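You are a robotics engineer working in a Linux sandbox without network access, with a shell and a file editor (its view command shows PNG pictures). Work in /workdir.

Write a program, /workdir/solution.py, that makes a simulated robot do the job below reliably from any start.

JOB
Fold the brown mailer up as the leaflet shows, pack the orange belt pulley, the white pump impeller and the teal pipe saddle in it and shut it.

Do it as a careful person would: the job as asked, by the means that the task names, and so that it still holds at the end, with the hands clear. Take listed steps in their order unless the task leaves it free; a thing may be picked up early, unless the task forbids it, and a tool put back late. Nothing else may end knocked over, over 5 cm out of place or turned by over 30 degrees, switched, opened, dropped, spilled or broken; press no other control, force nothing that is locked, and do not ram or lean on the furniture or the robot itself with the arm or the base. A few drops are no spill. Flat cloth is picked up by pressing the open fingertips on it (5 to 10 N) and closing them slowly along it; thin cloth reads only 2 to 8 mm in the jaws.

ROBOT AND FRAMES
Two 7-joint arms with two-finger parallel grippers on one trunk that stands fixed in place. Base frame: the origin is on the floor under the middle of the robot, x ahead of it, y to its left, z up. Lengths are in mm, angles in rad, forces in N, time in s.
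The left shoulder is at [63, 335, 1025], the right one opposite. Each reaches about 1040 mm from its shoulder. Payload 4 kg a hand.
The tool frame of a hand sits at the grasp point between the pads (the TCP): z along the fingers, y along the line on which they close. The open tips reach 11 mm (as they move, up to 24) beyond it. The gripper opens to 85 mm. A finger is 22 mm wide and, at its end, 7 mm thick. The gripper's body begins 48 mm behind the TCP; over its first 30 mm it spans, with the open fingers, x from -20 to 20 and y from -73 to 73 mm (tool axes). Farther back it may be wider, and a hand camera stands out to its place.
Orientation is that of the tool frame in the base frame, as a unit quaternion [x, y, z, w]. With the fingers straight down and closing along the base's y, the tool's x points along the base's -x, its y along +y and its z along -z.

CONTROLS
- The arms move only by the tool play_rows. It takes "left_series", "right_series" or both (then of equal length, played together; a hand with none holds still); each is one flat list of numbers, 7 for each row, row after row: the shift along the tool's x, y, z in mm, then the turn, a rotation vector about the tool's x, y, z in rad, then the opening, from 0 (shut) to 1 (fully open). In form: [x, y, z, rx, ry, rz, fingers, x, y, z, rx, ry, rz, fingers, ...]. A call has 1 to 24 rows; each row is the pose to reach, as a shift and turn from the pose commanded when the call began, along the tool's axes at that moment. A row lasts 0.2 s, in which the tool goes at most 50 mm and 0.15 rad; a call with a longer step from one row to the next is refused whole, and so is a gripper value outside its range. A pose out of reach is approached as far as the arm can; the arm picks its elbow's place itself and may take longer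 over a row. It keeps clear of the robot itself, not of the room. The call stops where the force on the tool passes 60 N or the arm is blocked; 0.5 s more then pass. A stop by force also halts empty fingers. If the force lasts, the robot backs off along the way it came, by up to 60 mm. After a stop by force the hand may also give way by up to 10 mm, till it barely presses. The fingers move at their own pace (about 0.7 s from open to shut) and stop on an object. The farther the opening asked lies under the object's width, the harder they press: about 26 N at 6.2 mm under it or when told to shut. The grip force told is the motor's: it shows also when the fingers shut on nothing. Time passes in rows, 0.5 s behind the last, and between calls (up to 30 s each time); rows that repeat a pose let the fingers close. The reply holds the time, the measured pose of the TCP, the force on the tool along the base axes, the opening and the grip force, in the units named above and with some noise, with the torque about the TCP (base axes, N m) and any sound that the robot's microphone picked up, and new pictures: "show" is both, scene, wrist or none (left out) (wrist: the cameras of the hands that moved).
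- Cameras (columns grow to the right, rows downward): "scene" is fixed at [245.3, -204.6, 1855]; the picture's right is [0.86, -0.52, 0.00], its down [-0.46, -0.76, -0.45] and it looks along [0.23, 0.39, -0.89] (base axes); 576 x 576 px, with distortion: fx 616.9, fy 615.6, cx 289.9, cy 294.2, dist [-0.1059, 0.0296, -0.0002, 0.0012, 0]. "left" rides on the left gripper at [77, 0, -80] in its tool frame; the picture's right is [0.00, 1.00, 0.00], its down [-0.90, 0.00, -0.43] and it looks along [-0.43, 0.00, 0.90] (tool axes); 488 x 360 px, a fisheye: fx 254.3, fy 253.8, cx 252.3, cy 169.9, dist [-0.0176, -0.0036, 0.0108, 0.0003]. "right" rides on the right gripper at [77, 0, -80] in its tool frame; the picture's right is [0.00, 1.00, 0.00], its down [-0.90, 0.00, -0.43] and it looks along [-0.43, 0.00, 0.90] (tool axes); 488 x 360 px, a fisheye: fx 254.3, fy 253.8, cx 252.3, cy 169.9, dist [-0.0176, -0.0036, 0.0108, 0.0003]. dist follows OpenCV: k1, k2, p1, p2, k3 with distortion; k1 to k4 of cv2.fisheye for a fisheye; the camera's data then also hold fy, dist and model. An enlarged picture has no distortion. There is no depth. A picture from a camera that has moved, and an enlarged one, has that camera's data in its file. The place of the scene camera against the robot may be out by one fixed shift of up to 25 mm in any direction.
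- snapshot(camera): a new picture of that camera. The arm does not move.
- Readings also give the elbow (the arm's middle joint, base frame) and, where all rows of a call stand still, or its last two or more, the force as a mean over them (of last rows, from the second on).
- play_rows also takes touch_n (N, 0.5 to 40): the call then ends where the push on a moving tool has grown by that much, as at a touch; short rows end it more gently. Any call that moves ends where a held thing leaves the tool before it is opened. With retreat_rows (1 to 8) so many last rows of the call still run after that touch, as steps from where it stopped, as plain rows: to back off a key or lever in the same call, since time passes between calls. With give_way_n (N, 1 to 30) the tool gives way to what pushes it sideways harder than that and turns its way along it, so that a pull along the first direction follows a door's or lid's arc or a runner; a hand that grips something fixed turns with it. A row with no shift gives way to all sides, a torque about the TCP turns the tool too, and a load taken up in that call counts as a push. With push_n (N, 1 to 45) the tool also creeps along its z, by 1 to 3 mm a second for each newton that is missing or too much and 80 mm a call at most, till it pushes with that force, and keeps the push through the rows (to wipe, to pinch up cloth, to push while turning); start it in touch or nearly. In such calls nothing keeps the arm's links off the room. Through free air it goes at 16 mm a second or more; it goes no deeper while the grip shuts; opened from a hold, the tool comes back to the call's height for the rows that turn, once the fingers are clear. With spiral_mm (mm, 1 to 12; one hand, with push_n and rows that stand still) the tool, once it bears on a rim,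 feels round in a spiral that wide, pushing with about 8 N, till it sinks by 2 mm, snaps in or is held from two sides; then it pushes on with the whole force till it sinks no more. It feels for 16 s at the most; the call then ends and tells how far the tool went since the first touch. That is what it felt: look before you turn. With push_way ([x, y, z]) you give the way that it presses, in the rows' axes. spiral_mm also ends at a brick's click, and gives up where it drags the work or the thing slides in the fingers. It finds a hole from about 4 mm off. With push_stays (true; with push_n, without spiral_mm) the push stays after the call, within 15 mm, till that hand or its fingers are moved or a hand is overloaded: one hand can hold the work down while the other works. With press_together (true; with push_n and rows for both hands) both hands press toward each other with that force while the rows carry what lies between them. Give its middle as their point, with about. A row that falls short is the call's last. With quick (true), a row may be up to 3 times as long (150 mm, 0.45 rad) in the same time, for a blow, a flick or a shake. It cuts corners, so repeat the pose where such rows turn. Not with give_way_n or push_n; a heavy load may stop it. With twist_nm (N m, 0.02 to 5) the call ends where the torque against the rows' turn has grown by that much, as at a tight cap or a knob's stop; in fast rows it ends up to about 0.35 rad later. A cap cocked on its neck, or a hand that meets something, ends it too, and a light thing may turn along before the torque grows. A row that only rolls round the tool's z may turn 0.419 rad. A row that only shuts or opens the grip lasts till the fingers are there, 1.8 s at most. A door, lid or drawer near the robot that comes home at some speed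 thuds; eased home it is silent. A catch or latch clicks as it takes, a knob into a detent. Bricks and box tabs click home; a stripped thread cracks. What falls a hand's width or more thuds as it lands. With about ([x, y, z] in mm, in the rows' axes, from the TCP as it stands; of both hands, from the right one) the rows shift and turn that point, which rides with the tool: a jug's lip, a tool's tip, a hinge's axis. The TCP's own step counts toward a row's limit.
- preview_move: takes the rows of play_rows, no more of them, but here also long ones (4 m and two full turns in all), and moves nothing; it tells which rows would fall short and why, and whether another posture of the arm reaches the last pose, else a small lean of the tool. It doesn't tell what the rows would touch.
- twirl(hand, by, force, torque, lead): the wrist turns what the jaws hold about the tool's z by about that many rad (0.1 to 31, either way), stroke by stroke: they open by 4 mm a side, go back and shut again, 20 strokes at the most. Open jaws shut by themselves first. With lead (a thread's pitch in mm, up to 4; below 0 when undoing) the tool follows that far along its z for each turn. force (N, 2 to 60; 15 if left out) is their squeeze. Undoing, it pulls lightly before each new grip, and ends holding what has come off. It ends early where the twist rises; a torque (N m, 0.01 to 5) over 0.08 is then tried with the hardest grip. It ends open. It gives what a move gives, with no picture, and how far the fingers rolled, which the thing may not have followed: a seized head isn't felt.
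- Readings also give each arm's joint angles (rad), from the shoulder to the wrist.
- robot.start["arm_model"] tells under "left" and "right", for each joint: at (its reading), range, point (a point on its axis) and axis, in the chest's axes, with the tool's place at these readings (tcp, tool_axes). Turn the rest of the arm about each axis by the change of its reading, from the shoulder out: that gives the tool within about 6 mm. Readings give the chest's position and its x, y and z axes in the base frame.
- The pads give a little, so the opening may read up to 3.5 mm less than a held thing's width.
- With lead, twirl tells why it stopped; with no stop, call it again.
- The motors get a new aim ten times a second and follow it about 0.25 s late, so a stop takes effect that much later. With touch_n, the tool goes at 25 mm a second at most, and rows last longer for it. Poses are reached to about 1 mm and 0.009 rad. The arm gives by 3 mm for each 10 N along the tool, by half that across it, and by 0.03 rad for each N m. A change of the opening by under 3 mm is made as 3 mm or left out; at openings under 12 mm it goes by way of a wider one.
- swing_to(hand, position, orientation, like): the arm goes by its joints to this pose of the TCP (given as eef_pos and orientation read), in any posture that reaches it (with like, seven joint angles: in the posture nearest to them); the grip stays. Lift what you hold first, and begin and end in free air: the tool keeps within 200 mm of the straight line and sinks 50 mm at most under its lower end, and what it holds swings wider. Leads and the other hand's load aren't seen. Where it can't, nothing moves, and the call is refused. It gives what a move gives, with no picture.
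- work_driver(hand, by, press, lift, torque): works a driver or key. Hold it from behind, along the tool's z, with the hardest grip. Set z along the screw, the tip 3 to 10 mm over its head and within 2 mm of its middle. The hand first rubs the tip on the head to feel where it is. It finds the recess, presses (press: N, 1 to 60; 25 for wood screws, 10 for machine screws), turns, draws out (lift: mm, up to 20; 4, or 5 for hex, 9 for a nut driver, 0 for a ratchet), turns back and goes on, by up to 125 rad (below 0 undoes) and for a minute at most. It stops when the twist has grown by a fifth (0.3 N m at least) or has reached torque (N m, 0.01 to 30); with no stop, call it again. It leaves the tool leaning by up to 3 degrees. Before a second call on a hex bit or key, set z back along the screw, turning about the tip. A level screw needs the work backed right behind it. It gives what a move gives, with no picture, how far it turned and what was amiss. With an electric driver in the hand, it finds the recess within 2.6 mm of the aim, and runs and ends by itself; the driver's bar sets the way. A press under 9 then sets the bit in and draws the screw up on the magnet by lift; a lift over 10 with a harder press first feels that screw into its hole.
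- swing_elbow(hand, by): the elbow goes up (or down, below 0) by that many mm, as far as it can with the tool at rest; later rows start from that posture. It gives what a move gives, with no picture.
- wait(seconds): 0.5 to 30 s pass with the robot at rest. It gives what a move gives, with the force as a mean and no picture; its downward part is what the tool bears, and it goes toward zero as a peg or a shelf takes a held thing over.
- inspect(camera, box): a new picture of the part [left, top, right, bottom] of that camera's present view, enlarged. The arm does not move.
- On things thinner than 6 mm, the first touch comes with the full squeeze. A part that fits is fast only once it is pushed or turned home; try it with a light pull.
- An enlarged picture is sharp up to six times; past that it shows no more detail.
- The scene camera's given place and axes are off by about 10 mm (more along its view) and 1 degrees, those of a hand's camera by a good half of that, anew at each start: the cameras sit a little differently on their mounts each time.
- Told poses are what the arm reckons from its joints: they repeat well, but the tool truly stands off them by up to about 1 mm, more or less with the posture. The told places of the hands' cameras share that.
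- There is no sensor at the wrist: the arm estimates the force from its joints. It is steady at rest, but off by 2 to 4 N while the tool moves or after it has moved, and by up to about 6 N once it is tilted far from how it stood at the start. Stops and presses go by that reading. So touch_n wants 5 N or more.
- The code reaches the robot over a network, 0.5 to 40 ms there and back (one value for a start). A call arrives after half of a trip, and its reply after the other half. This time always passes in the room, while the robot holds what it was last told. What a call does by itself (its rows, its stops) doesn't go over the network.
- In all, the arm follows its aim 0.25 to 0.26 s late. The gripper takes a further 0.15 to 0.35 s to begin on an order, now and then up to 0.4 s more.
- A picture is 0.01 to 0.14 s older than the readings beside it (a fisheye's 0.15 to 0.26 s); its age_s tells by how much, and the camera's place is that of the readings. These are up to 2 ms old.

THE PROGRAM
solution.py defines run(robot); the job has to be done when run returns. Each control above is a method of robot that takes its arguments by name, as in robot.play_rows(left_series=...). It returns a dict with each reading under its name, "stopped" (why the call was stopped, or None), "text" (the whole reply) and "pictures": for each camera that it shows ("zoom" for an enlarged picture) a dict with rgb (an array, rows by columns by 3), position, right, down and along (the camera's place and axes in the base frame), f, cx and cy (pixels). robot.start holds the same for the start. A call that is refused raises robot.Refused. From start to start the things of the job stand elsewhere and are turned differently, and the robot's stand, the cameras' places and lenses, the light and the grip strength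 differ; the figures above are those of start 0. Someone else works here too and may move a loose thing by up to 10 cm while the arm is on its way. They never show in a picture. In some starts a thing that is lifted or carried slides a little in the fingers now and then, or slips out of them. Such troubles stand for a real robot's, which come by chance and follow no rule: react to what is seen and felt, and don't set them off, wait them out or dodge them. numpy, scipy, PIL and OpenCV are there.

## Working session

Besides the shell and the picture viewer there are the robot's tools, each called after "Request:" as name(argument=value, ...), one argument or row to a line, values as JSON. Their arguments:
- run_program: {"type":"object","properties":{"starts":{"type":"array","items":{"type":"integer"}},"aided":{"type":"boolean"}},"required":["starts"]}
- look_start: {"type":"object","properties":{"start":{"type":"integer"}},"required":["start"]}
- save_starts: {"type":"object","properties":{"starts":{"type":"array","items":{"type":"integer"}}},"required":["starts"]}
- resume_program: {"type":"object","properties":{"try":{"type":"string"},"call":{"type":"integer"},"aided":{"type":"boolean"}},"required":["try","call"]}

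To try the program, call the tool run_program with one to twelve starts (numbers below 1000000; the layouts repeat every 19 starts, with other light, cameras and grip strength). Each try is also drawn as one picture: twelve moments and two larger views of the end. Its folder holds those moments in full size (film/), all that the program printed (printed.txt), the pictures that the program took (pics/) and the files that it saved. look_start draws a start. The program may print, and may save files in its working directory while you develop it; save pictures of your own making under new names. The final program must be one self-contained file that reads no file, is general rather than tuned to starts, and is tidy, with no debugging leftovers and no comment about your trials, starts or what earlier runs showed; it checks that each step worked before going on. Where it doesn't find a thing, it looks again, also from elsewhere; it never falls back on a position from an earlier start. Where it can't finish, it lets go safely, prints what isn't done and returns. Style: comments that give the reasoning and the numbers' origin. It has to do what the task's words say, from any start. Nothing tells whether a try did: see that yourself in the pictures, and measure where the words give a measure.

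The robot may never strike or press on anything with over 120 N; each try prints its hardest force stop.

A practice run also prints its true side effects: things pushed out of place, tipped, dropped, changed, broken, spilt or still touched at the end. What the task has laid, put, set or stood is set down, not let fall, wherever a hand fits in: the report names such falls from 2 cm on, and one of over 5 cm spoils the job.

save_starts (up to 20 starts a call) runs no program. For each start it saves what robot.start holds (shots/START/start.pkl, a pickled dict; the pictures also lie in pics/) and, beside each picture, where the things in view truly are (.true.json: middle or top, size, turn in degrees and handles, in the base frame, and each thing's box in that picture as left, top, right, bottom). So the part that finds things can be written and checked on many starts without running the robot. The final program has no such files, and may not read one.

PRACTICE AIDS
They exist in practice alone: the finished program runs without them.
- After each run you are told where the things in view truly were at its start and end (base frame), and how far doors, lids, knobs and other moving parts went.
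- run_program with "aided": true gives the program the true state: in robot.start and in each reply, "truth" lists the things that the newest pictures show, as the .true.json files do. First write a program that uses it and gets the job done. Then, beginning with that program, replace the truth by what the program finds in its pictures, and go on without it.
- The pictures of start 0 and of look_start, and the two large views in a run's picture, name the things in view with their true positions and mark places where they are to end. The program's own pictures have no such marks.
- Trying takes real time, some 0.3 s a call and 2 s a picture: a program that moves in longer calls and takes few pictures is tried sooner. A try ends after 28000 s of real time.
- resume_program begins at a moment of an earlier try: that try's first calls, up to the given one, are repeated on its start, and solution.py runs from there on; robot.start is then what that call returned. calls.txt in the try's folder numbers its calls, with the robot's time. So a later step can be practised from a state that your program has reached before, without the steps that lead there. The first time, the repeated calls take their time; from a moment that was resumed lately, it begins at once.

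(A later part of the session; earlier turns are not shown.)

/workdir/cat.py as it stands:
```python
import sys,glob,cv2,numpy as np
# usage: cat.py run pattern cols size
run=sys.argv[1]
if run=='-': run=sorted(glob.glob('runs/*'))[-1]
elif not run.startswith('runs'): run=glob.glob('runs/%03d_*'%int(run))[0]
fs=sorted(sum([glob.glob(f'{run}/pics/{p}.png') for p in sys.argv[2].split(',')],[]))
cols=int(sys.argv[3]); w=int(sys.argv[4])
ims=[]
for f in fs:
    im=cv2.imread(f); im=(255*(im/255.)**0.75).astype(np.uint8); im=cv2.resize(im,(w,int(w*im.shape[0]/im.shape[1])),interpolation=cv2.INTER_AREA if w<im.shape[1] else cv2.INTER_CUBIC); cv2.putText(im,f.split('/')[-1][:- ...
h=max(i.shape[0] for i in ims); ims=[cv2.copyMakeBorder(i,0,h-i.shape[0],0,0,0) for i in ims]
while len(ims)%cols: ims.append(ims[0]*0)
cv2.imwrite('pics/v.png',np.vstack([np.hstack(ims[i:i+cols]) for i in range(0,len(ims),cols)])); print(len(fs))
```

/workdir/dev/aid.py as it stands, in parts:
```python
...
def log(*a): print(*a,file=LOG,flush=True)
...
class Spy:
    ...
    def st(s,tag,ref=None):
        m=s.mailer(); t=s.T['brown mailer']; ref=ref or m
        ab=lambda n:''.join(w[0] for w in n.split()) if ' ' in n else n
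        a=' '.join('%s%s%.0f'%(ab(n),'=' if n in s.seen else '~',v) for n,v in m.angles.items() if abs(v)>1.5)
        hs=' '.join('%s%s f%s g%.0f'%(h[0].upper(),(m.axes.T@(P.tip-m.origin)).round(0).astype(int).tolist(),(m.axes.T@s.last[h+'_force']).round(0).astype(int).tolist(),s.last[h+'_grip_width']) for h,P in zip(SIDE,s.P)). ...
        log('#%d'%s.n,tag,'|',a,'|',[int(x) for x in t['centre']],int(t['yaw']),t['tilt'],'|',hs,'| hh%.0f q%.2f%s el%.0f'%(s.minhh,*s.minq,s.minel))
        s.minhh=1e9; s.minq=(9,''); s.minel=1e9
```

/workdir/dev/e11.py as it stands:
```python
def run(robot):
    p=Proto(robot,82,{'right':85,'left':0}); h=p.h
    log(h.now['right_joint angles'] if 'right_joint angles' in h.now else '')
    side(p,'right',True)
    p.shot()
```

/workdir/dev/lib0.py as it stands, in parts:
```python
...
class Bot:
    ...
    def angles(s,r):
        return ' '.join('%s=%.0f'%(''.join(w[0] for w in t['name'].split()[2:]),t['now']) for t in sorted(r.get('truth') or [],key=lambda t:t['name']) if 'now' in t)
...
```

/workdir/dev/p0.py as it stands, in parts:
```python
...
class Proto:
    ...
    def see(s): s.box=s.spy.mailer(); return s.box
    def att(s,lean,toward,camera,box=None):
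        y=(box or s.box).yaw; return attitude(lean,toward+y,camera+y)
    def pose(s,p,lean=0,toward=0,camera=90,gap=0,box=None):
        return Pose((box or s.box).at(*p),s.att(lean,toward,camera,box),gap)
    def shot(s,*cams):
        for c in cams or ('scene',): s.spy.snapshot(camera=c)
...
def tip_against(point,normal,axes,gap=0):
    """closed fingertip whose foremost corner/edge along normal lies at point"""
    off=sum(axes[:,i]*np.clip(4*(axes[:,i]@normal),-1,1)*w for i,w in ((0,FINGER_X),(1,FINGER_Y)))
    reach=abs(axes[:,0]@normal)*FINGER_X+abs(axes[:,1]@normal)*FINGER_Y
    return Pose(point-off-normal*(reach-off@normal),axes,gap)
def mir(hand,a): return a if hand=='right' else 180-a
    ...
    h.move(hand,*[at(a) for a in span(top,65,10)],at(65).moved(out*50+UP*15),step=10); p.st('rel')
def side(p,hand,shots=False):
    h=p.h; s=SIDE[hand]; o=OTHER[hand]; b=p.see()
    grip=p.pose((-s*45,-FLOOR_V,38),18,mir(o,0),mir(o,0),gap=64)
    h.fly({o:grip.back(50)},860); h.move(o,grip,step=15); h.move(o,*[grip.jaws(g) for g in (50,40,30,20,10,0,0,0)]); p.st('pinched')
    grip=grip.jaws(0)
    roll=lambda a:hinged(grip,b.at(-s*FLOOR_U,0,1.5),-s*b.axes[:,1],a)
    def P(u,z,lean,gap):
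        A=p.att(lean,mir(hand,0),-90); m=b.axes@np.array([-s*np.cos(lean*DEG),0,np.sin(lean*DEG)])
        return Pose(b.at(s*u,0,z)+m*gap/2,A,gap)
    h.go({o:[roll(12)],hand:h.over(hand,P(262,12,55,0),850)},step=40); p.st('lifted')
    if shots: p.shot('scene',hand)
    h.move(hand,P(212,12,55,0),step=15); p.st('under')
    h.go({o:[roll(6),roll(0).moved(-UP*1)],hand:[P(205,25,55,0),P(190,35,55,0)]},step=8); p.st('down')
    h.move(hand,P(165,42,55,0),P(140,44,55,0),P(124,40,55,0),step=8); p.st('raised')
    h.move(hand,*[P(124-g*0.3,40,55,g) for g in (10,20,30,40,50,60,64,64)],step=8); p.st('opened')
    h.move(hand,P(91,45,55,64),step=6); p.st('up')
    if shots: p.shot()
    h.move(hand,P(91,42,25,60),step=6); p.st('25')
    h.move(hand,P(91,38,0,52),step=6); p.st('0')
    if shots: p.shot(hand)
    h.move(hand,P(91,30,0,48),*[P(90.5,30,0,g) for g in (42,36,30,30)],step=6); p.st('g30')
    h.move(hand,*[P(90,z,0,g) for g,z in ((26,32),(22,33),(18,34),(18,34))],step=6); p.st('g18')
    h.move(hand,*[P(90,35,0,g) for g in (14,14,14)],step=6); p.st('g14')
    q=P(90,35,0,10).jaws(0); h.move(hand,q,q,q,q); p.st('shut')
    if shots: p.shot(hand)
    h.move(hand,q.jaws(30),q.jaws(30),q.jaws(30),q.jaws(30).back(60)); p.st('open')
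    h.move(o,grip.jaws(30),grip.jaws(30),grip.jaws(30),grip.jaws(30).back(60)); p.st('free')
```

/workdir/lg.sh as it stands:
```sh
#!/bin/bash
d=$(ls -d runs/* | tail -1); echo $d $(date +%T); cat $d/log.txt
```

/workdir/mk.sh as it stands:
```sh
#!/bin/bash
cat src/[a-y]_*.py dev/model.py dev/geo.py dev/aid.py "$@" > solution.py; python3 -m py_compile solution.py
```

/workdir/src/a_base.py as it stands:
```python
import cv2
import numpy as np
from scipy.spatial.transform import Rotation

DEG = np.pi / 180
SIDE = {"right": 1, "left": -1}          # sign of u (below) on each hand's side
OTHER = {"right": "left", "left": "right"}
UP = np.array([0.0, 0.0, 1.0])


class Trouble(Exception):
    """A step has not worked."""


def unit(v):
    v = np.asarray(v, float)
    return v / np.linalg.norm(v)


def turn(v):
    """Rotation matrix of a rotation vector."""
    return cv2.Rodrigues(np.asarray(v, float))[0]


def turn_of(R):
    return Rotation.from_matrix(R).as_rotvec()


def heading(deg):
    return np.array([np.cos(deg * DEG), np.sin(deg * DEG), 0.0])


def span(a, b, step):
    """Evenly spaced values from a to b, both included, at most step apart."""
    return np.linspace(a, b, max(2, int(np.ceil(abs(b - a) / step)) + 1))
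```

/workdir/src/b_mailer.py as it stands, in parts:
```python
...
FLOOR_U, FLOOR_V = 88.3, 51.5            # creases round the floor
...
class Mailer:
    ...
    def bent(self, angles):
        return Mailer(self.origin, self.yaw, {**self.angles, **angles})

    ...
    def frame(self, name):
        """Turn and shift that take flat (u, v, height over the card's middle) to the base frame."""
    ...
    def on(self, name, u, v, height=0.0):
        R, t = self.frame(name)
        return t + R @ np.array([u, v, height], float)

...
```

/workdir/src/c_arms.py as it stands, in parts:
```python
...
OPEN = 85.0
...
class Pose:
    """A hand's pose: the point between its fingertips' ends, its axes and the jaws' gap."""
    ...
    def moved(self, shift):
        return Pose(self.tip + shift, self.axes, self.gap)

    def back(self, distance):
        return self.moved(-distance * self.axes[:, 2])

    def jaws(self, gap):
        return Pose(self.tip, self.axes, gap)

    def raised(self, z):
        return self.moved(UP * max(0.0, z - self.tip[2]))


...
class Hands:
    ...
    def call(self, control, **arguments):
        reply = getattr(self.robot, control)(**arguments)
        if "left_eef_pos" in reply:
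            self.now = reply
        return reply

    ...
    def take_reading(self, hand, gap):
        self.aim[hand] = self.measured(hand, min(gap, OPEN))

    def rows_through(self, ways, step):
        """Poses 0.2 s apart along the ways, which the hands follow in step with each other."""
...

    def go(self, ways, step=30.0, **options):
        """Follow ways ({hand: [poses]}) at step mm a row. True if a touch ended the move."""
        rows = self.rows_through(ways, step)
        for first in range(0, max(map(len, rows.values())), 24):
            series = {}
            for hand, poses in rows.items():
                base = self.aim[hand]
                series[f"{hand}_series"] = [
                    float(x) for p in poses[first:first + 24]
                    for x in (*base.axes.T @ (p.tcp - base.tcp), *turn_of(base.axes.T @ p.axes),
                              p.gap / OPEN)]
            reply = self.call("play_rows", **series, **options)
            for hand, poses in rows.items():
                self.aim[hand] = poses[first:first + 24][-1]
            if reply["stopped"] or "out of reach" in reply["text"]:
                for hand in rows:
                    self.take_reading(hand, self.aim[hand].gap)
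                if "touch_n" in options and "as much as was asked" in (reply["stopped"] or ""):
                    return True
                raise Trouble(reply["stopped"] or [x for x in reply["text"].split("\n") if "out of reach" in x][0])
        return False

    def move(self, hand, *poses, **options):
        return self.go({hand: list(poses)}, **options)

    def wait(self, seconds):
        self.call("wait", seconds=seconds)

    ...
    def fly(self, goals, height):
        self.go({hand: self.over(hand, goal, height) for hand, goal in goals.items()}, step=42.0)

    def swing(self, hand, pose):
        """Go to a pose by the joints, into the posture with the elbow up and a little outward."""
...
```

View /workdir/pics/v.png

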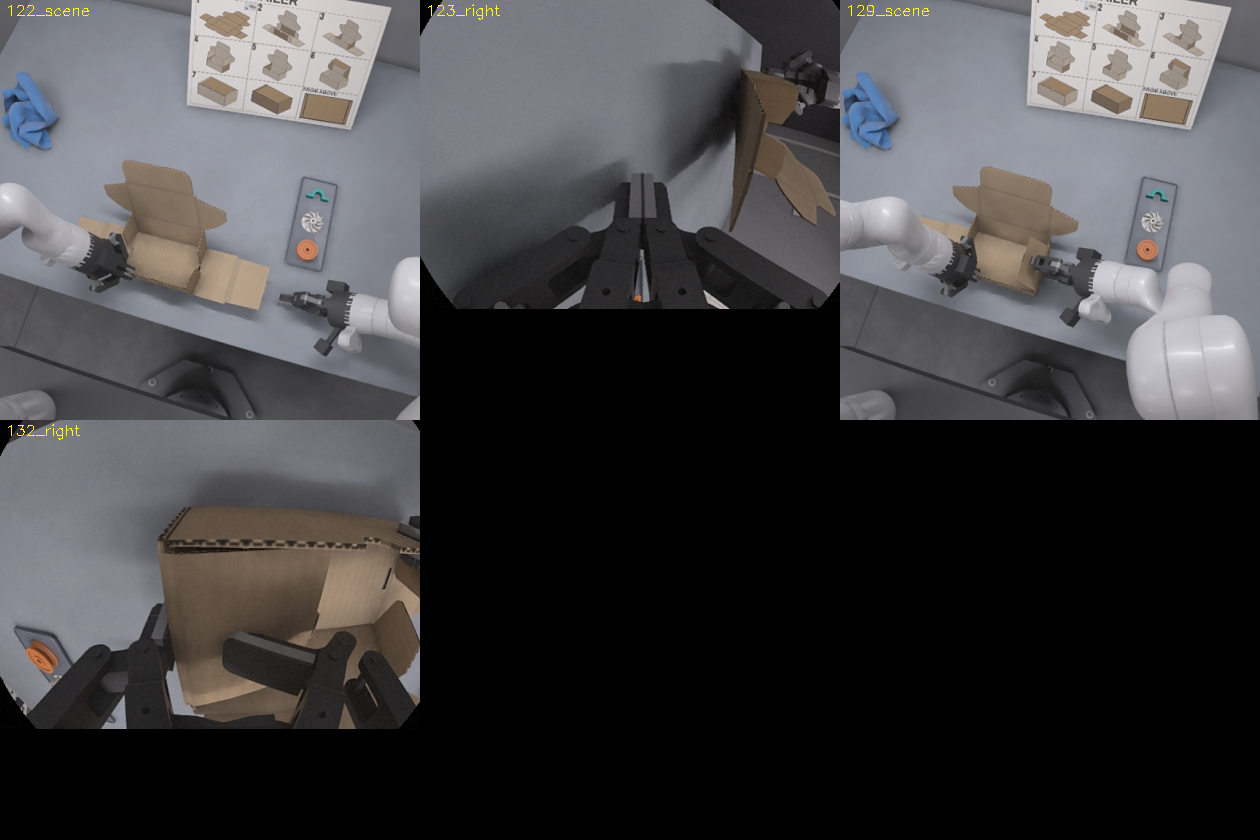

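```bash
cd /workdir; python3 - <<'E'
s=open('src/c_arms.py').read()
i=s.index('    def go(self'); j=s.index('    def move(self')
s=s[:i]+'''    def go(self, ways, step=30.0, loose=False, **options):
        """Follow ways ({hand: [poses]}) at step mm a row. True if a touch ended the move.
        Loose moves fold card between open jaws, where it may come and go as it likes."""
        rows = self.rows_through(ways, step)
        while any(rows.values()):
            series = {}
            for hand, poses in rows.items():
                base = self.aim[hand]
                series[f"{hand}_series"] = [
                    float(x) for p in poses[:24]
                    for x in (*base.axes.T @ (p.tcp - base.tcp), *turn_of(base.axes.T @ p.axes),
                              p.gap / OPEN)]
            reply = self.call("play_rows", **series, **options)
            stopped = reply["stopped"] or "".join(
                line for line in reply["text"].split("\\n") if "out of reach" in line)
            if not stopped:
                self.aim.update({hand: poses[:24][-1] for hand, poses in rows.items()})
                rows = {hand: poses[24:] for hand, poses in rows.items()}
                continue
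            row = re.search(r"row (\\d+)", stopped)
            done = int(row.group(1)) if row else 1
            for hand, poses in rows.items():
                self.take_reading(hand, poses[:done][-1].gap)
            if "touch_n" in options and "as much as was asked" in stopped:
                return True
            if not (loose and "left the tool" in stopped):
                raise Trouble(stopped)
            rows = self.rows_through({hand: poses[done - 1:] for hand, poses in rows.items()}, step)
        return False

'''+s[j:]
open('src/c_arms.py','w').write(s)
s=open('src/a_base.py').read()
open('src/a_base.py','w').write('import re\n\n'+s)
s=open('dev/p0.py').read()
i=s.index('def side(')
s=s[:i]+s[i:].replace('step=6)','step=6,loose=True)').replace('h.move(hand,q,q,q,q)','h.move(hand,q,q,q,q,loose=True)').replace("    if shots: p.shot('scene',hand)\n","").replace("    if shots: p.shot()\n","    if shots: p.shot(hand)\n").replace("p.st('g30')","p.st('g30'); p.shot(hand)").replace("p.st('g18')","p.st('g18'); p.shot(hand)").replace("p.st('25')","p.st('25'); p.shot(hand)")
open('dev/p0.py','w').write(s)
E
./mk.sh dev/p0.py dev/e11.py
```

```text
(no output)
```

Request:
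resume_program(
  try="runs/023_start15",
  call=82,
  aided=true,
)

```text
start 15: the program ran to its end; ended at 240 s after 25 calls; force stops 0; side effects: none; picture: runs/026_start15/film.png
truly, at the start (base frame, mm): brown mailer middle [479.0, 160.0, 741.0], turned -87.0 degrees; orange belt pulley middle [561.0, -141.0, 752.0], turned -89.0 degrees; brown mailer inside top [483.0, 160.0, 743.0], turned -87.0 degrees; white pump impeller middle [631.0, -139.0, 752.0], turned -89.0 degrees; teal pipe saddle middle [701.0, -137.0, 752.0], turned -89.0 degrees; brown mailer left outer wall middle [472.0, 282.0, 741.0], turned to -0.0 degrees (shut 90.0, open 0.0); brown mailer left back ear middle [556.0, 272.0, 741.0], turned to 0.0 degrees (shut 90.0, open 0.0); brown mailer back wall middle [564.0, 165.0, 741.0], turned to -0.0 degrees (shut 90.0, open 0.0); brown mailer left wall top middle [469.0, 320.0, 741.0], turned to -0.0 degrees (shut 90.0, open 0.0); brown mailer left front ear middle [389.0, 262.0, 741.0], turned to -0.0 degrees (shut 90.0, open 0.0); brown mailer front wall middle [394.0, 155.0, 741.0], turned to 0.0 degrees (shut 90.0, open 0.0); grey order tray middle [631.0, -139.0, 744.0], turned -89.0 degrees; brown mailer left inner wall middle [467.0, 356.0, 741.0], turned to -0.0 degrees (shut 90.0, open 0.0); brown mailer right inner wall middle [491.0, -36.0, 741.0], turned to -0.0 degrees (shut 90.0, open 0.0); brown mailer left lid wing middle [642.0, 272.0, 741.0], turned to 0.0 degrees (shut 90.0, open 0.0); brown mailer lid middle [648.0, 170.0, 741.0], turned to -0.0 degrees (shut 90.0, open 0.0)
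truly, at the end (base frame, mm): brown mailer middle [447.0, 157.0, 741.0], turned -91.0 degrees; orange belt pulley middle [561.0, -141.0, 752.0], turned -89.0 degrees; brown mailer inside top [451.0, 157.0, 743.0], turned -91.0 degrees; white pump impeller middle [631.0, -139.0, 752.0], turned -89.0 degrees; teal pipe saddle middle [701.0, -137.0, 752.0], turned -89.0 degrees; brown mailer right inner wall middle [445.0, 54.0, 816.0], turned to 65.7 degrees (shut 90.0, open 0.0); brown mailer right wall top middle [444.0, 25.0, 797.0], turned to 36.0 degrees (shut 90.0, open 0.0); brown mailer left front ear middle [414.0, 244.0, 778.0], turned to 85.8 degrees (shut 90.0, open 0.0); brown mailer right front ear middle [410.0, 71.0, 778.0], turned to 85.1 degrees (shut 90.0, open 0.0); brown mailer right back ear middle [487.0, 70.0, 780.0], turned to 86.2 degrees (shut 90.0, open 0.0); brown mailer right outer wall middle [445.0, 47.0, 768.0], turned to 50.2 degrees (shut 90.0, open 0.0); brown mailer right lid wing middle [539.0, 53.0, 851.0], turned to 0.1 degrees (shut 90.0, open 0.0); brown mailer front wall middle [389.0, 158.0, 775.0], turned to 79.0 degrees (shut 90.0, open 0.0); brown mailer left back ear middle [491.0, 242.0, 780.0], turned to 86.8 degrees (shut 90.0, open 0.0); brown mailer lid middle [541.0, 155.0, 852.0], turned to -0.2 degrees (shut 90.0, open 0.0); brown mailer back wall middle [511.0, 156.0, 773.0], turned to 68.9 degrees (shut 90.0, open 0.0)
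truly, parts that move: brown mailer left outer wall turns from 90 (shut) to 0 (open) degrees: -0 at the start, -0 to 11.8 on the way, 0.3 at the end; brown mailer left back ear turns from 90 (shut) to 0 (open) degrees: 0 at the start, 0 to 87 on the way, 86.8 at the end; brown mailer back wall turns from 90 (shut) to 0 (open) degrees: -0 at the start, -0 to 69.6 on the way, 68.9 at the end; brown mailer left wall top turns from 90 (shut) to 0 (open) degrees: -0 at the start, -0 to 0.2 on the way, 0.2 at the end; brown mailer left front ear turns from 90 (shut) to 0 (open) degrees: -0 at the start, -0 to 86 on the way, 85.8 at the end; brown mailer front wall turns from 90 (shut) to 0 (open) degrees: 0 at the start, 0 to 90.1 on the way, 79 at the end; brown mailer left inner wall turns from 90 (shut) to 0 (open) degrees: -0 at the start, -0.2 to -0 on the way, -0.1 at the end; brown mailer right inner wall turns from 90 (shut) to 0 (open) degrees: -0 at the start, -0.1 to 119.8 on the way, 65.7 at the end
```

```bash
cd /workdir; ./lg.sh | tail -12; python3 cat.py - '*' 4 360
```

```text
#89 down | front=90 back=69 rfe=85 rbe=87 ro=19 rt=9 ri=8 lfe=86 lbe=87 | [447, 158, 742] -91 0 | R[191,-2,35] f[0,-1,-2] g0 L[-44,-52,39] f[-1,1,7] g3 | hh226 q0.34l4 el1251
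#90 raised | front=90 back=70 rfe=86 rbe=87 ro=52 rt=10 ri=3 lfe=86 lbe=87 | [449, 163, 741] -90 0 | R[135,-3,48] f[13,-2,14] g0 L[-44,-52,39] f[-7,1,3] g3 | hh171 q0.33l4 el1264
#91 opened | front=90 back=70 rfe=90 rbe=90 ro=90 rt=20 ri=8 lfe=86 lbe=87 | [448, 159, 742] -91 0 | R[89,-2,67] f[1,0,-2] g66 L[-44,-52,39] f[-3,1,4] g3 | hh112 q0.33l4 el1280
#92 up | front=90 back=70 rfe=90 rbe=90 ro=90 rt=21 ri=9 lfe=86 lbe=87 | [448, 159, 741] -90 0 | R[76,-3,73] f[2,-1,-3] g68 L[-45,-52,39] f[-4,0,3] g3 | hh100 q0.33l4 el1283
#94 25 | front=90 back=69 rfe=90 rbe=90 ro=90 rt=66 ri=14 lfe=86 lbe=87 | [448, 159, 741] -91 0 | R[65,-2,58] f[-1,0,4] g64 L[-44,-52,39] f[-3,0,3] g3 | hh77 q0.33l4 el1310
#96 0 | front=90 back=69 rfe=90 rbe=90 ro=90 rt=68 ri=45 lfe=86 lbe=87 | [448, 159, 741] -91 0 | R[66,-2,43] f[1,-1,5] g58 L[-43,-52,39] f[-2,0,4] g3 | hh49 q0.33l4 el1243
#98 g30 | front=90 back=69 rfe=89 rbe=89 ro=90 rt=61 ri=105 lfe=86 lbe=87 | [448, 159, 741] -91 0 | R[77,-2,31] f[-1,-4,3] g32 L[-43,-53,39] f[-2,0,4] g3 | hh55 q0.33l4 el1243
#100 g18 | front=90 back=69 rfe=89 rbe=89 ro=89 rt=58 ri=109 lfe=86 lbe=87 | [447, 158, 742] -91 0 | R[82,-1,34] f[0,-1,0] g18 L[-43,-52,39] f[0,1,3] g3 | hh61 q0.33l4 el1248
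#102 g14 | front=90 back=69 rfe=90 rbe=89 ro=90 rt=58 ri=114 lfe=86 lbe=87 | [447, 157, 742] -91 0 | R[83,-1,35] f[-2,-2,-2] g14 L[-44,-52,39] f[0,0,4] g3 | hh64 q0.34l4 el1250
#103 shut | front=90 back=69 rfe=90 rbe=90 ro=90 rt=60 ri=120 lfe=86 lbe=87 | [447, 157, 741] -91 0 | R[85,-1,35] f[-2,-1,0] g9 L[-44,-52,39] f[1,1,3] g3 | hh66 q0.33l4 el1250
#105 open | front=90 back~69 rfe=86 rbe=86 ro=51 rt=36 ri=66 lfe=86 lbe=87 | [447, 157, 742] -91 0 | R[85,-1,95] f[0,-3,0] g30 L[-44,-52,39] f[3,0,3] g3 | hh58 q0.33l4 el1278
#106 free | front=79 back=69 rfe=85 rbe=86 ro=50 rt=36 ri=66 lfe=86 lbe=87 | [447, 157, 741] -91 0 | R[85,-1,95] f[0,-3,1] g30 L[-64,-52,96] f[0,1,-2] g30 | hh85 q0.38l4 el1278
7
```

View /workdir/pics/v.png

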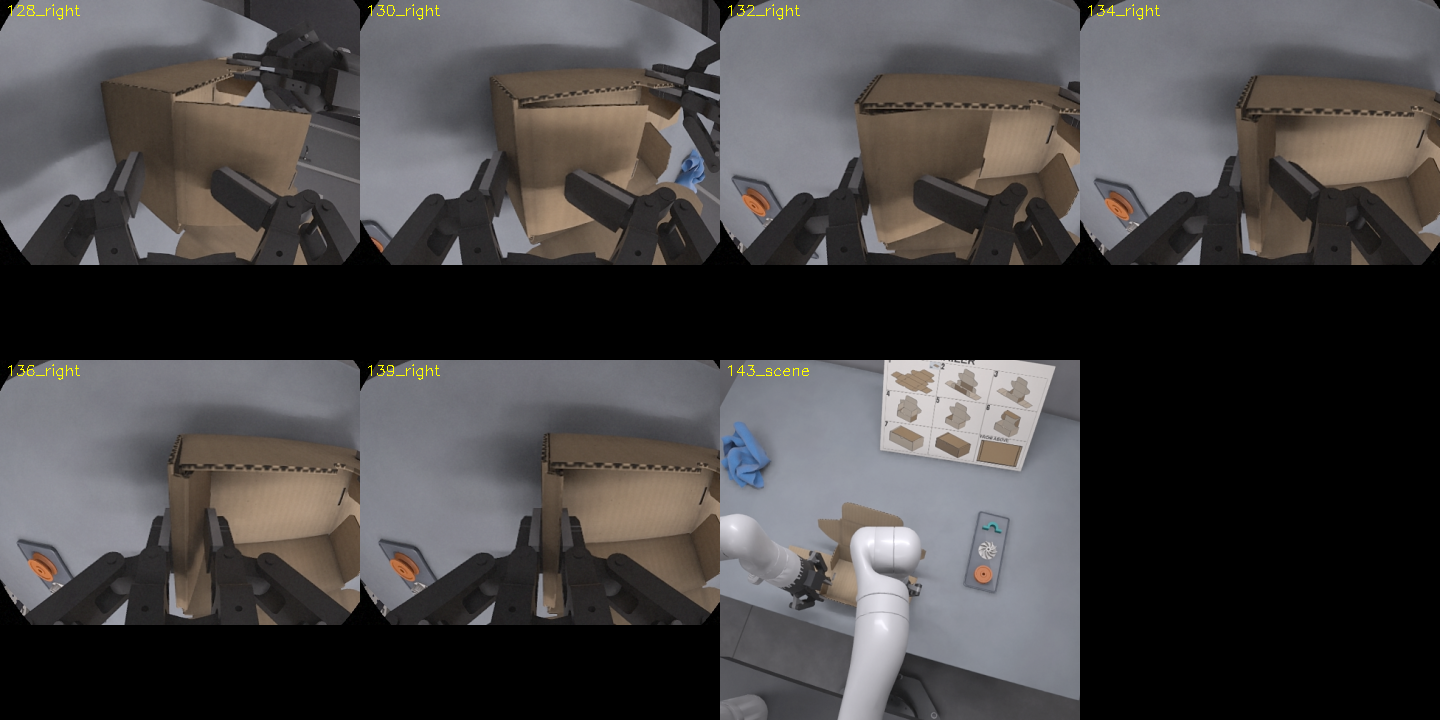

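```bash
cd /workdir
grep -n "" runs/026_start15/calls.txt | sed -n '101,106p' | cut -c1-150
cat > dev/e12.py <<'E'
def run(robot):
    p=Proto(robot,103,{'right':0,'left':0}); h=p.h
    q=h.aim['right']
    for d in (2,4,6,9,12):
        h.move('right',q.moved(-UP*d),step=2,loose=True); p.st('down%d'%d)
    h.move('right',q.jaws(30),q.jaws(30),q.jaws(30),q.jaws(30).back(60)); p.st('open')
E
./mk.sh dev/p0.py dev/e12.py
```

```text
101:101 231.4 s snapshot
102:102 232.6 s play_rows
103:103 233.9 s play_rows
104:104 233.9 s snapshot
105:105 236.2 s play_rows
106:106 239.6 s play_rows
```

Request:
resume_program(
  try="runs/026_start15",
  call=103,
  aided=true,
)

```text
start 15: the program ran to its end; ended at 240 s after 6 calls; force stops 0; side effects: parcel front is still touched; picture: runs/027_start15/film.png
truly, at the start (base frame, mm): brown mailer middle [479.0, 160.0, 741.0], turned -87.0 degrees; orange belt pulley middle [561.0, -141.0, 752.0], turned -89.0 degrees; brown mailer inside top [483.0, 160.0, 743.0], turned -87.0 degrees; white pump impeller middle [631.0, -139.0, 752.0], turned -89.0 degrees; teal pipe saddle middle [701.0, -137.0, 752.0], turned -89.0 degrees; brown mailer left outer wall middle [472.0, 282.0, 741.0], turned to -0.0 degrees (shut 90.0, open 0.0); brown mailer left back ear middle [556.0, 272.0, 741.0], turned to 0.0 degrees (shut 90.0, open 0.0); brown mailer back wall middle [564.0, 165.0, 741.0], turned to -0.0 degrees (shut 90.0, open 0.0); brown mailer left wall top middle [469.0, 320.0, 741.0], turned to -0.0 degrees (shut 90.0, open 0.0); brown mailer left front ear middle [389.0, 262.0, 741.0], turned to -0.0 degrees (shut 90.0, open 0.0); brown mailer front wall middle [394.0, 155.0, 741.0], turned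 to 0.0 degrees (shut 90.0, open 0.0); grey order tray middle [631.0, -139.0, 744.0], turned -89.0 degrees; brown mailer left inner wall middle [467.0, 356.0, 741.0], turned to -0.0 degrees (shut 90.0, open 0.0); brown mailer right inner wall middle [491.0, -36.0, 741.0], turned to -0.0 degrees (shut 90.0, open 0.0); brown mailer left lid wing middle [642.0, 272.0, 741.0], turned to 0.0 degrees (shut 90.0, open 0.0); brown mailer lid middle [648.0, 170.0, 741.0], turned to -0.0 degrees (shut 90.0, open 0.0)
truly, at the end (base frame, mm): brown mailer middle [447.0, 157.0, 742.0], turned -91.0 degrees; orange belt pulley middle [561.0, -141.0, 752.0], turned -89.0 degrees; brown mailer inside top [451.0, 157.0, 743.0], turned -91.0 degrees; white pump impeller middle [631.0, -139.0, 752.0], turned -89.0 degrees; teal pipe saddle middle [701.0, -137.0, 752.0], turned -89.0 degrees; brown mailer right inner wall middle [445.0, 57.0, 815.0], turned to 69.7 degrees (shut 90.0, open 0.0); brown mailer left front ear middle [420.0, 244.0, 774.0], turned to 85.8 degrees (shut 90.0, open 0.0); brown mailer front wall middle [395.0, 158.0, 775.0], turned to 89.9 degrees (shut 90.0, open 0.0); brown mailer right wall top middle [445.0, 26.0, 798.0], turned to 36.0 degrees (shut 90.0, open 0.0); brown mailer right front ear middle [417.0, 71.0, 774.0], turned to 86.2 degrees (shut 90.0, open 0.0); brown mailer right back ear middle [487.0, 70.0, 780.0], turned to 85.8 degrees (shut 90.0, open 0.0); brown mailer right outer wall middle [445.0, 48.0, 768.0], turned to 51.4 degrees (shut 90.0, open 0.0); brown mailer right lid wing middle [539.0, 54.0, 851.0], turned to 0.1 degrees (shut 90.0, open 0.0); brown mailer left back ear middle [491.0, 243.0, 780.0], turned to 86.8 degrees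 (shut 90.0, open 0.0); brown mailer left outer wall middle [449.0, 280.0, 742.0], turned to 0.3 degrees (shut 90.0, open 0.0); brown mailer lid middle [541.0, 156.0, 852.0], turned to -0.1 degrees (shut 90.0, open 0.0)
truly, parts that move: brown mailer left outer wall turns from 90 (shut) to 0 (open) degrees: -0 at the start, -0 to 11.8 on the way, 0.3 at the end; brown mailer left back ear turns from 90 (shut) to 0 (open) degrees: 0 at the start, 0 to 87 on the way, 86.8 at the end; brown mailer back wall turns from 90 (shut) to 0 (open) degrees: -0 at the start, -0 to 69.6 on the way, 68.9 at the end; brown mailer left wall top turns from 90 (shut) to 0 (open) degrees: -0 at the start, -0 to 0.2 on the way, 0.2 at the end; brown mailer left front ear turns from 90 (shut) to 0 (open) degrees: -0 at the start, -0 to 86 on the way, 85.8 at the end; brown mailer front wall turns from 90 (shut) to 0 (open) degrees: 0 at the start, 0 to 90.1 on the way, 89.9 at the end; brown mailer left inner wall turns from 90 (shut) to 0 (open) degrees: -0 at the start, -0.2 to -0 on the way, -0.1 at the end; brown mailer right inner wall turns from 90 (shut) to 0 (open) degrees: -0 at the start, -0.1 to 119.8 on the way, 69.7 at the end
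```

```bash
cd /workdir; ./lg.sh
```

```text
runs/027_start15 02:53:19
#104 down2 | front=90 back=69 rfe=90 rbe=90 ro=90 rt=60 ri=120 lfe=86 lbe=87 | [447, 157, 741] -91 0 | R[85,-1,35] f[-1,-2,3] g9 L[-44,-52,39] f[0,1,4] g3 | hh65 q0.33l4 el1250
#105 down4 | front=90 back=69 rfe=90 rbe=90 ro=90 rt=60 ri=120 lfe=86 lbe=87 | [447, 157, 741] -91 0 | R[85,-1,35] f[0,-3,7] g9 L[-44,-52,39] f[1,1,2] g3 | hh66 q0.34l4 el1250
#106 down6 | front=90 back=69 rfe=90 rbe=90 ro=90 rt=60 ri=119 lfe=86 lbe=87 | [447, 157, 741] -91 0 | R[85,-1,35] f[1,-4,10] g9 L[-44,-52,39] f[1,1,2] g3 | hh66 q0.34l4 el1250
#107 down9 | front=90 back=69 rfe=90 rbe=90 ro=90 rt=61 ri=119 lfe=86 lbe=87 | [447, 157, 741] -91 0 | R[85,-1,35] f[2,-5,16] g9 L[-44,-52,39] f[1,1,2] g3 | hh66 q0.34l4 el1251
#108 down12 | front=90 back=69 rfe=90 rbe=90 ro=90 rt=61 ri=118 lfe=86 lbe=87 | [447, 157, 741] -91 0 | R[85,0,34] f[3,-6,19] g9 L[-44,-52,39] f[0,1,3] g3 | hh66 q0.34l4 el1250
#109 open | front=90 back~69 rfe=86 rbe=86 ro=51 rt=36 ri=70 lfe=86 lbe=87 | [447, 157, 742] -91 0 | R[85,-1,95] f[-1,-2,0] g30 L[-44,-52,39] f[2,1,4] g3 | hh57 q0.33l4 el1278
```

```bash
cd /workdir; cat >> dev/p0.py <<'E'
def hold_chain2(p,hand,u=192):
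    s=SIDE[hand]; hold=p.pose((s*u,0,3),camera=mir(hand,0),gap=60)
    p.h.fly({hand:hold.back(15)},930); p.h.move(hand,hold.back(-8),step=5); p.st('hold')
def overbend(p,wall,top,A,u,w=3,r=52):
    h=p.h; b=p.see(); sv=1 if wall=='back' else -1
    def at(a):
        m=b.bent({wall:a}); return tip_against(m.on(wall,u,sv*(FLOOR_V+r),-1.5),m.frame(wall)[0][:,2],A)
    a0=b.angles[wall]-14
    h.fly({'right':at(a0).back(70)},900); h.move('right',at(a0),step=15); p.st('pre')
    for a0,a1 in ((a0,90),(90,130),(130,145),(145,top)):
        h.move('right',*[at(a) for a in span(a0,a1,8)],step=10); p.st(wall+'%d'%a1)
    h.wait(w); p.shot()
    h.move('right',*[at(a) for a in span(top,70,8)],at(70).back(70),step=10); p.st('rel')
E
cat > dev/e13.py <<'E'
def run(robot):
    p=Proto(robot,40,{'right':30,'left':0}); h=p.h
    hold_chain2(p,'left')
    overbend(p,'back',163,p.att(55,42,90),45,r=50)
    overbend(p,'front',160,p.att(42,-65,180),-10)
    p.shot()
E
./mk.sh dev/p0.py dev/e13.py
```

```text
(no output)
```

Request:
resume_program(
  try="runs/019_start15",
  call=40,
  aided=true,
)

```text
start 15: the program ran to its end; ended at 149 s after 23 calls; force stops 0; side effects: parcel left inner is still touched; picture: runs/028_start15/film.png
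truly, at the start (base frame, mm): brown mailer middle [479.0, 160.0, 741.0], turned -87.0 degrees; orange belt pulley middle [561.0, -141.0, 752.0], turned -89.0 degrees; brown mailer inside top [483.0, 160.0, 743.0], turned -87.0 degrees; white pump impeller middle [631.0, -139.0, 752.0], turned -89.0 degrees; teal pipe saddle middle [701.0, -137.0, 752.0], turned -89.0 degrees; brown mailer left outer wall middle [472.0, 282.0, 741.0], turned to -0.0 degrees (shut 90.0, open 0.0); brown mailer left back ear middle [556.0, 272.0, 741.0], turned to 0.0 degrees (shut 90.0, open 0.0); brown mailer back wall middle [564.0, 165.0, 741.0], turned to -0.0 degrees (shut 90.0, open 0.0); brown mailer left wall top middle [469.0, 320.0, 741.0], turned to -0.0 degrees (shut 90.0, open 0.0); brown mailer left front ear middle [389.0, 262.0, 741.0], turned to -0.0 degrees (shut 90.0, open 0.0); brown mailer front wall middle [394.0, 155.0, 741.0], turned to 0.0 degrees (shut 90.0, open 0.0); grey order tray middle [631.0, -139.0, 744.0], turned -89.0 degrees; brown mailer left inner wall middle [467.0, 356.0, 741.0], turned to -0.0 degrees (shut 90.0, open 0.0); brown mailer right inner wall middle [491.0, -36.0, 741.0], turned to -0.0 degrees (shut 90.0, open 0.0); brown mailer left lid wing middle [642.0, 272.0, 741.0], turned to 0.0 degrees (shut 90.0, open 0.0); brown mailer lid middle [648.0, 170.0, 741.0], turned to -0.0 degrees (shut 90.0, open 0.0)
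truly, at the end (base frame, mm): brown mailer middle [452.0, 156.0, 742.0], turned -89.0 degrees; orange belt pulley middle [561.0, -141.0, 752.0], turned -89.0 degrees; brown mailer inside top [456.0, 156.0, 743.0], turned -89.0 degrees; white pump impeller middle [631.0, -139.0, 752.0], turned -89.0 degrees; teal pipe saddle middle [701.0, -137.0, 752.0], turned -89.0 degrees; brown mailer left inner wall middle [449.0, 352.0, 741.0], turned to 0.3 degrees (shut 90.0, open 0.0); brown mailer left wall top middle [450.0, 316.0, 741.0], turned to -0.3 degrees (shut 90.0, open 0.0); brown mailer left outer wall middle [450.0, 278.0, 741.0], turned to -0.0 degrees (shut 90.0, open 0.0); brown mailer left back ear middle [507.0, 264.0, 774.0], turned to -0.9 degrees (shut 90.0, open 0.0); brown mailer left front ear middle [392.0, 263.0, 773.0], turned to -1.0 degrees (shut 90.0, open 0.0); brown mailer front wall middle [394.0, 155.0, 774.0], turned to 78.4 degrees (shut 90.0, open 0.0); brown mailer left lid wing middle [518.0, 259.0, 858.0], turned to 0.1 degrees (shut 90.0, open 0.0); brown mailer right front ear middle [395.0, 47.0, 773.0], turned to -1.0 degrees (shut 90.0, open 0.0); brown mailer back wall middle [508.0, 156.0, 775.0], turned to 81.6 degrees (shut 90.0, open 0.0); brown mailer lid middle [520.0, 157.0, 858.0], turned to 1.3 degrees (shut 90.0, open 0.0); brown mailer right outer wall middle [454.0, 33.0, 742.0], turned to 0.0 degrees (shut 90.0, open 0.0)
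truly, parts that move: brown mailer left outer wall turns from 90 (shut) to 0 (open) degrees: -0 at the start, -0 to 2.7 on the way, -0 at the end; brown mailer left back ear turns from 90 (shut) to 0 (open) degrees: 0 at the start, -14.2 to 0.1 on the way, -0.9 at the end; brown mailer back wall turns from 90 (shut) to 0 (open) degrees: -0 at the start, -0 to 143.1 on the way, 81.6 at the end; brown mailer left wall top turns from 90 (shut) to 0 (open) degrees: -0 at the start, -0.5 to 1.1 on the way, -0.3 at the end; brown mailer left front ear turns from 90 (shut) to 0 (open) degrees: -0 at the start, -5.1 to -0 on the way, -1 at the end; brown mailer front wall turns from 90 (shut) to 0 (open) degrees: 0 at the start, 0 to 138.5 on the way, 78.4 at the end; brown mailer left inner wall turns from 90 (shut) to 0 (open) degrees: -0 at the start, -0 to 0.7 on the way, 0.3 at the end; brown mailer right inner wall turns from 90 (shut) to 0 (open) degrees: -0 at the start, -0 to -0 on the way, 0 at the end
```

```bash
cd /workdir; ./lg.sh; python3 cat.py - '*' 3 420
```

```text
runs/028_start15 02:54:49
   #40 taken
#42 hold | front=46 back=68 | [440, 157, 742] -92 0 | R[44,-121,71] f[-2,-1,-3] g30 L[-192,1,3] f[1,-3,14] g62 | hh201 q0.44r4 el1285
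#45 pre | front~46 back=68 | [440, 157, 742] -92 0 | R[47,91,32] f[3,-1,3] g0 L[-192,1,3] f[1,-2,14] g62 | hh214 q0.47r6 el1077
#46 back90 | front~46 back=89 | [440, 157, 742] -92 0 | R[38,64,48] f[1,0,0] g0 L[-192,1,3] f[1,-2,14] g62 | hh192 q0.48l4 el1105
#47 back130 | front~46 back=128 | [439, 157, 742] -92 0 | R[38,32,39] f[1,0,2] g0 L[-192,2,3] f[1,-2,14] g62 | hh187 q0.48l4 el1118
#48 back145 | front~46 back=136 | [434, 157, 742] -93 0 | R[39,23,36] f[0,2,2] g0 L[-192,4,2] f[1,-2,14] g62 | hh184 q0.48l4 el1124
#49 back163 | front~46 back=140 rbe=-6 lbe=-6 | [427, 156, 741] -95 0 | R[39,18,34] f[-2,5,10] g0 L[-194,4,2] f[1,-3,14] g62 | hh181 q0.48l4 el1128
#52 rel | front~46 back=82 | [426, 156, 742] -96 0 | R[75,137,81] f[2,-3,0] g0 L[-194,2,2] f[1,-3,14] g62 | hh180 q0.48l4 el1100
#55 pre | front=46 back=83 | [426, 156, 742] -95 0 | R[-6,-99,20] f[-1,0,-1] g0 L[-194,5,2] f[1,-3,14] g62 | hh156 q0.48l4 el1304
#56 front90 | front=86 back=83 lo=3 | [428, 156, 751] -95 4 | R[-18,-62,51] f[0,-3,-2] g0 L[-194,3,2] f[1,-2,14] g62 | hh132 q0.48l4 el1322
#57 front130 | front=106 back=82 | [447, 156, 742] -91 0 | R[-22,-45,43] f[0,-4,-3] g0 L[-192,0,3] f[1,-1,12] g62 | hh102 q0.47l4 el1312
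#58 front145 | front=122 back=82 | [452, 156, 741] -89 0 | R[-23,-33,38] f[-3,-3,1] g0 L[-193,2,3] f[1,-1,12] g62 | hh89 q0.47l4 el1307
#59 front160 | front=137 back=82 rfe=-2 lfe=-2 | [452, 156, 741] -89 0 | R[-23,-25,32] f[-4,-4,3] g0 L[-193,2,3] f[1,0,12] g62 | hh83 q0.47l4 el1301
#62 rel | front=78 back=82 | [452, 156, 742] -89 0 | R[-5,-143,98] f[-3,1,-5] g0 L[-193,2,3] f[1,-1,12] g62 | hh83 q0.47l4 el1300
4
```

View /workdir/pics/v.png

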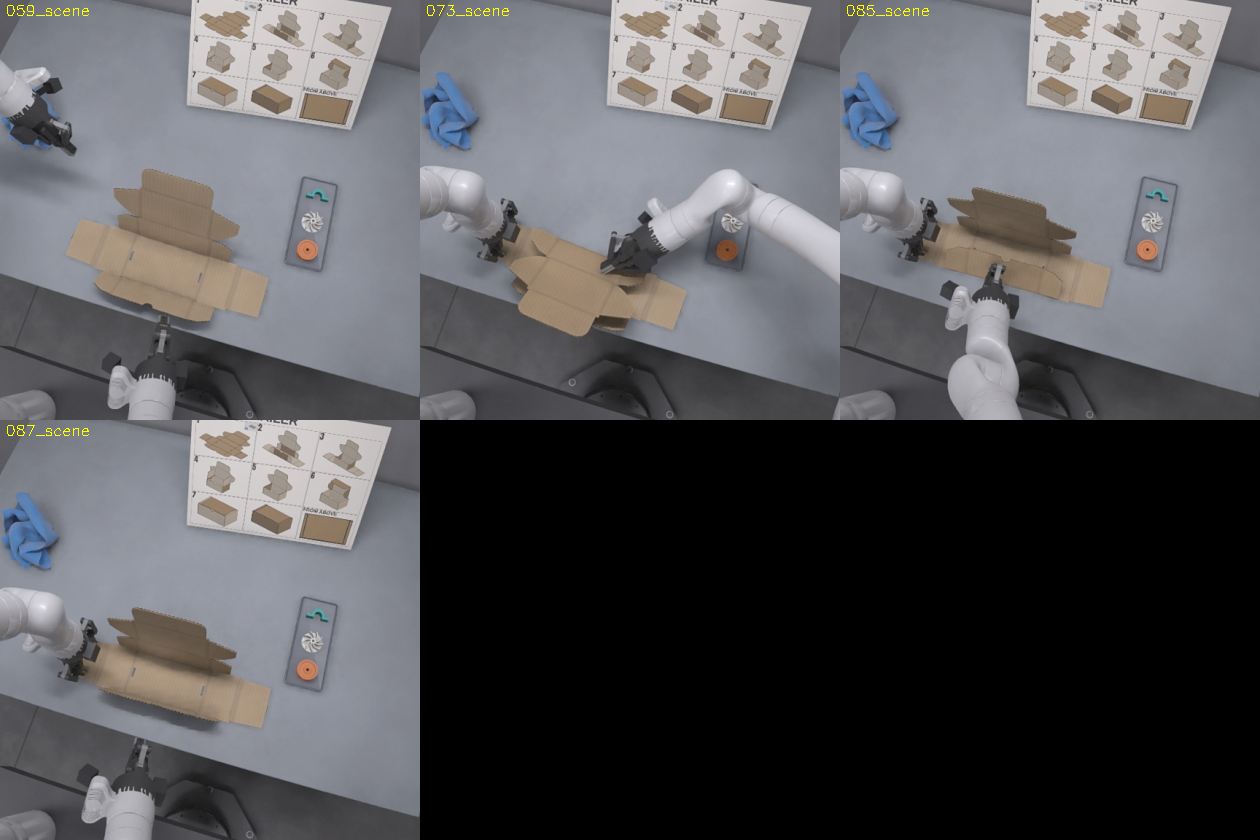

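```bash
cd /workdir; python3 - <<'E'
s=open('dev/p0.py').read()
s=s.replace("""    grip=grip.jaws(0)
    roll=""","""    grip=grip.jaws(0)
    if nudge:
        T=lambda v,z:p.pose((s*50,v,z),20,mir(hand,0),mir(hand,0))
        h.fly({hand:T(165,175)},1000); h.move(hand,T(110,195),T(40,205),step=20); p.st('nudged'); h.move(hand,T(100,200),T(100,260),step=20); p.st('unnudged')
        h.fly({hand:p.pose((s*262,0,200),20,mir(hand,0),mir(hand,0))},1000)
    roll=""").replace("def side(p,hand,shots=False):","def side(p,hand,shots=False,nudge=True):")
s=s.replace("; p.shot(hand)","")
open('dev/p0.py','w').write(s)
E
sed -i 's/side(p,.right.,True)/side(p,"right")/' dev/e11.py; ./mk.sh dev/p0.py dev/e11.py
```

```text
(no output)
```

Request:
resume_program(
  try="runs/023_start15",
  call=82,
  aided=true,
)

```text
start 15: the program crashed; ended at 213 s after 4 calls; force stops 0; side effects: parcel front is still touched; picture: runs/029_start15/film.png
truly, at the start (base frame, mm): brown mailer middle [479.0, 160.0, 741.0], turned -87.0 degrees; orange belt pulley middle [561.0, -141.0, 752.0], turned -89.0 degrees; brown mailer inside top [483.0, 160.0, 743.0], turned -87.0 degrees; white pump impeller middle [631.0, -139.0, 752.0], turned -89.0 degrees; teal pipe saddle middle [701.0, -137.0, 752.0], turned -89.0 degrees; brown mailer left outer wall middle [472.0, 282.0, 741.0], turned to -0.0 degrees (shut 90.0, open 0.0); brown mailer left back ear middle [556.0, 272.0, 741.0], turned to 0.0 degrees (shut 90.0, open 0.0); brown mailer back wall middle [564.0, 165.0, 741.0], turned to -0.0 degrees (shut 90.0, open 0.0); brown mailer left wall top middle [469.0, 320.0, 741.0], turned to -0.0 degrees (shut 90.0, open 0.0); brown mailer left front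 ear middle [389.0, 262.0, 741.0], turned to -0.0 degrees (shut 90.0, open 0.0); brown mailer front wall middle [394.0, 155.0, 741.0], turned to 0.0 degrees (shut 90.0, open 0.0); grey order tray middle [631.0, -139.0, 744.0], turned -89.0 degrees; brown mailer left inner wall middle [467.0, 356.0, 741.0], turned to -0.0 degrees (shut 90.0, open 0.0); brown mailer right inner wall middle [491.0, -36.0, 741.0], turned to -0.0 degrees (shut 90.0, open 0.0); brown mailer left lid wing middle [642.0, 272.0, 741.0], turned to 0.0 degrees (shut 90.0, open 0.0); brown mailer lid middle [648.0, 170.0, 741.0], turned to -0.0 degrees (shut 90.0, open 0.0)
truly, at the end (base frame, mm): brown mailer middle [447.0, 158.0, 741.0], turned -91.0 degrees; orange belt pulley middle [561.0, -141.0, 752.0], turned -89.0 degrees; brown mailer inside top [451.0, 158.0, 743.0], turned -91.0 degrees; white pump impeller middle [631.0, -139.0, 752.0], turned -89.0 degrees; teal pipe saddle middle [701.0, -137.0, 752.0], turned -89.0 degrees; brown mailer left front ear middle [419.0, 245.0, 774.0], turned to 85.9 degrees (shut 90.0, open 0.0); brown mailer front wall middle [395.0, 159.0, 775.0], turned to 89.9 degrees (shut 90.0, open 0.0); brown mailer left back ear middle [490.0, 244.0, 780.0], turned to 86.9 degrees (shut 90.0, open 0.0); brown mailer left outer wall middle [449.0, 281.0, 742.0], turned to 0.0 degrees (shut 90.0, open 0.0); brown mailer back wall middle [511.0, 157.0, 773.0], turned to 68.7 degrees (shut 90.0, open 0.0); brown mailer left wall top middle [449.0, 318.0, 742.0], turned to 0.1 degrees (shut 90.0, open 0.0); brown mailer right front ear middle [417.0, 72.0, 774.0], turned to 85.0 degrees (shut 90.0, open 0.0); brown mailer left lid wing middle [543.0, 259.0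, 851.0], turned to 0.1 degrees (shut 90.0, open 0.0); brown mailer lid middle [541.0, 157.0, 851.0], turned to -0.1 degrees (shut 90.0, open 0.0); brown mailer left inner wall middle [450.0, 355.0, 742.0], turned to -0.2 degrees (shut 90.0, open 0.0); brown mailer right back ear middle [488.0, 72.0, 780.0], turned to 87.1 degrees (shut 90.0, open 0.0)
truly, parts that move: brown mailer left outer wall turns from 90 (shut) to 0 (open) degrees: -0 at the start, -0 to -0 on the way, 0 at the end; brown mailer left back ear turns from 90 (shut) to 0 (open) degrees: 0 at the start, 0 to 87 on the way, 86.9 at the end; brown mailer back wall turns from 90 (shut) to 0 (open) degrees: -0 at the start, -0 to 68.7 on the way, 68.7 at the end; brown mailer left wall top turns from 90 (shut) to 0 (open) degrees: -0 at the start, -0 to 0.1 on the way, 0.1 at the end; brown mailer left front ear turns from 90 (shut) to 0 (open) degrees: -0 at the start, -0 to 86 on the way, 85.9 at the end; brown mailer front wall turns from 90 (shut) to 0 (open) degrees: 0 at the start, 0 to 90 on the way, 89.9 at the end; brown mailer left inner wall turns from 90 (shut) to 0 (open) degrees: -0 at the start, -0.2 to -0 on the way, -0.2 at the end; brown mailer right inner wall turns from 90 (shut) to 0 (open) degrees: -0 at the start, -0.1 to -0 on the way, -0.1 at the end
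Traceback (most recent call last):
  File "solution.py", line 500, in run
    side(p,"right")
    ~~~~^^^^^^^^^^^
  File "solution.py", line 461, in side
    h.fly({hand:T(165,175)},1000); h.move(hand,T(110,195),T(40,205),step=20); p.st('nudged'); h.move(hand,T(100,200),T(100,260),step=20); p.st('unnudged')
    ~~~~~^^^^^^^^^^^^^^^^^^^^^^^^
  File "solution.py", line 303, in fly
    self.go({hand: self.over(hand, goal, height) for hand, goal in goals.items()}, step=42.0)
    ~~~~~~~^^^^^^^^^^^^^^^^^^^^^^^^^^^^^^^^^^^^^^^^^^^^^^^^^^^^^^^^^^^^^^^^^^^^^^^^^^^^^^^^^^
  File "solution.py", line 268, in go
    raise Trouble(stopped)
<run_path>.Trouble: right hand out of reach, approached as far as the arm can: row 7 (row 7: joint 6, 7 at its end (1 is at the shoulder); short by 14.0 mm and 0.105 rad)
```

```bash
cd /workdir; ./lg.sh
```

```text
runs/029_start15 02:56:04
[1.321, 1.141, 1.337, 1.625, 1.998, -1.337, -2.943]
#85 pinched | front=90 back=69 rfe=85 rbe=87 lfe=86 lbe=87 | [447, 158, 741] -91 0 | R[176,20,54] f[1,-3,2] g85 L[-43,-52,39] f[0,2,2] g3 | hh143 q0.11r7 el1194
   #86 right hand out of reach, approached as far as the arm can: row 7 (row 7: joint 6, 7 at its end (1 is at the shoulder); short by 14.0 mm and 0.105 rad)
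```

```bash
cd /workdir; cat >> dev/p0.py <<'E'
def park(p,hand,camera=None):
    h=p.h; s=SIDE[hand]; q=h.now[hand+'_joint angles']
    at=p.box.at(s*330,-20,230)
    h.move(hand,Pose(h.aim[hand].tip,h.aim[hand].axes,h.aim[hand].gap).raised(at[2]-60),Pose(at,h.aim[hand].axes,h.aim[hand].gap),step=42)
    h.swing(hand,Pose(at,p.att(0,0,mir(hand,0) if camera is None else camera),0)); log(q,h.now[hand+'_joint angles'])
E
cat > dev/e11.py <<'E'
def run(robot):
    p=Proto(robot,82,{'right':85,'left':0}); h=p.h
    park(p,'right')
    side(p,"right")
    p.shot()
E
./mk.sh dev/p0.py dev/e11.py
```

```text
(no output)
```

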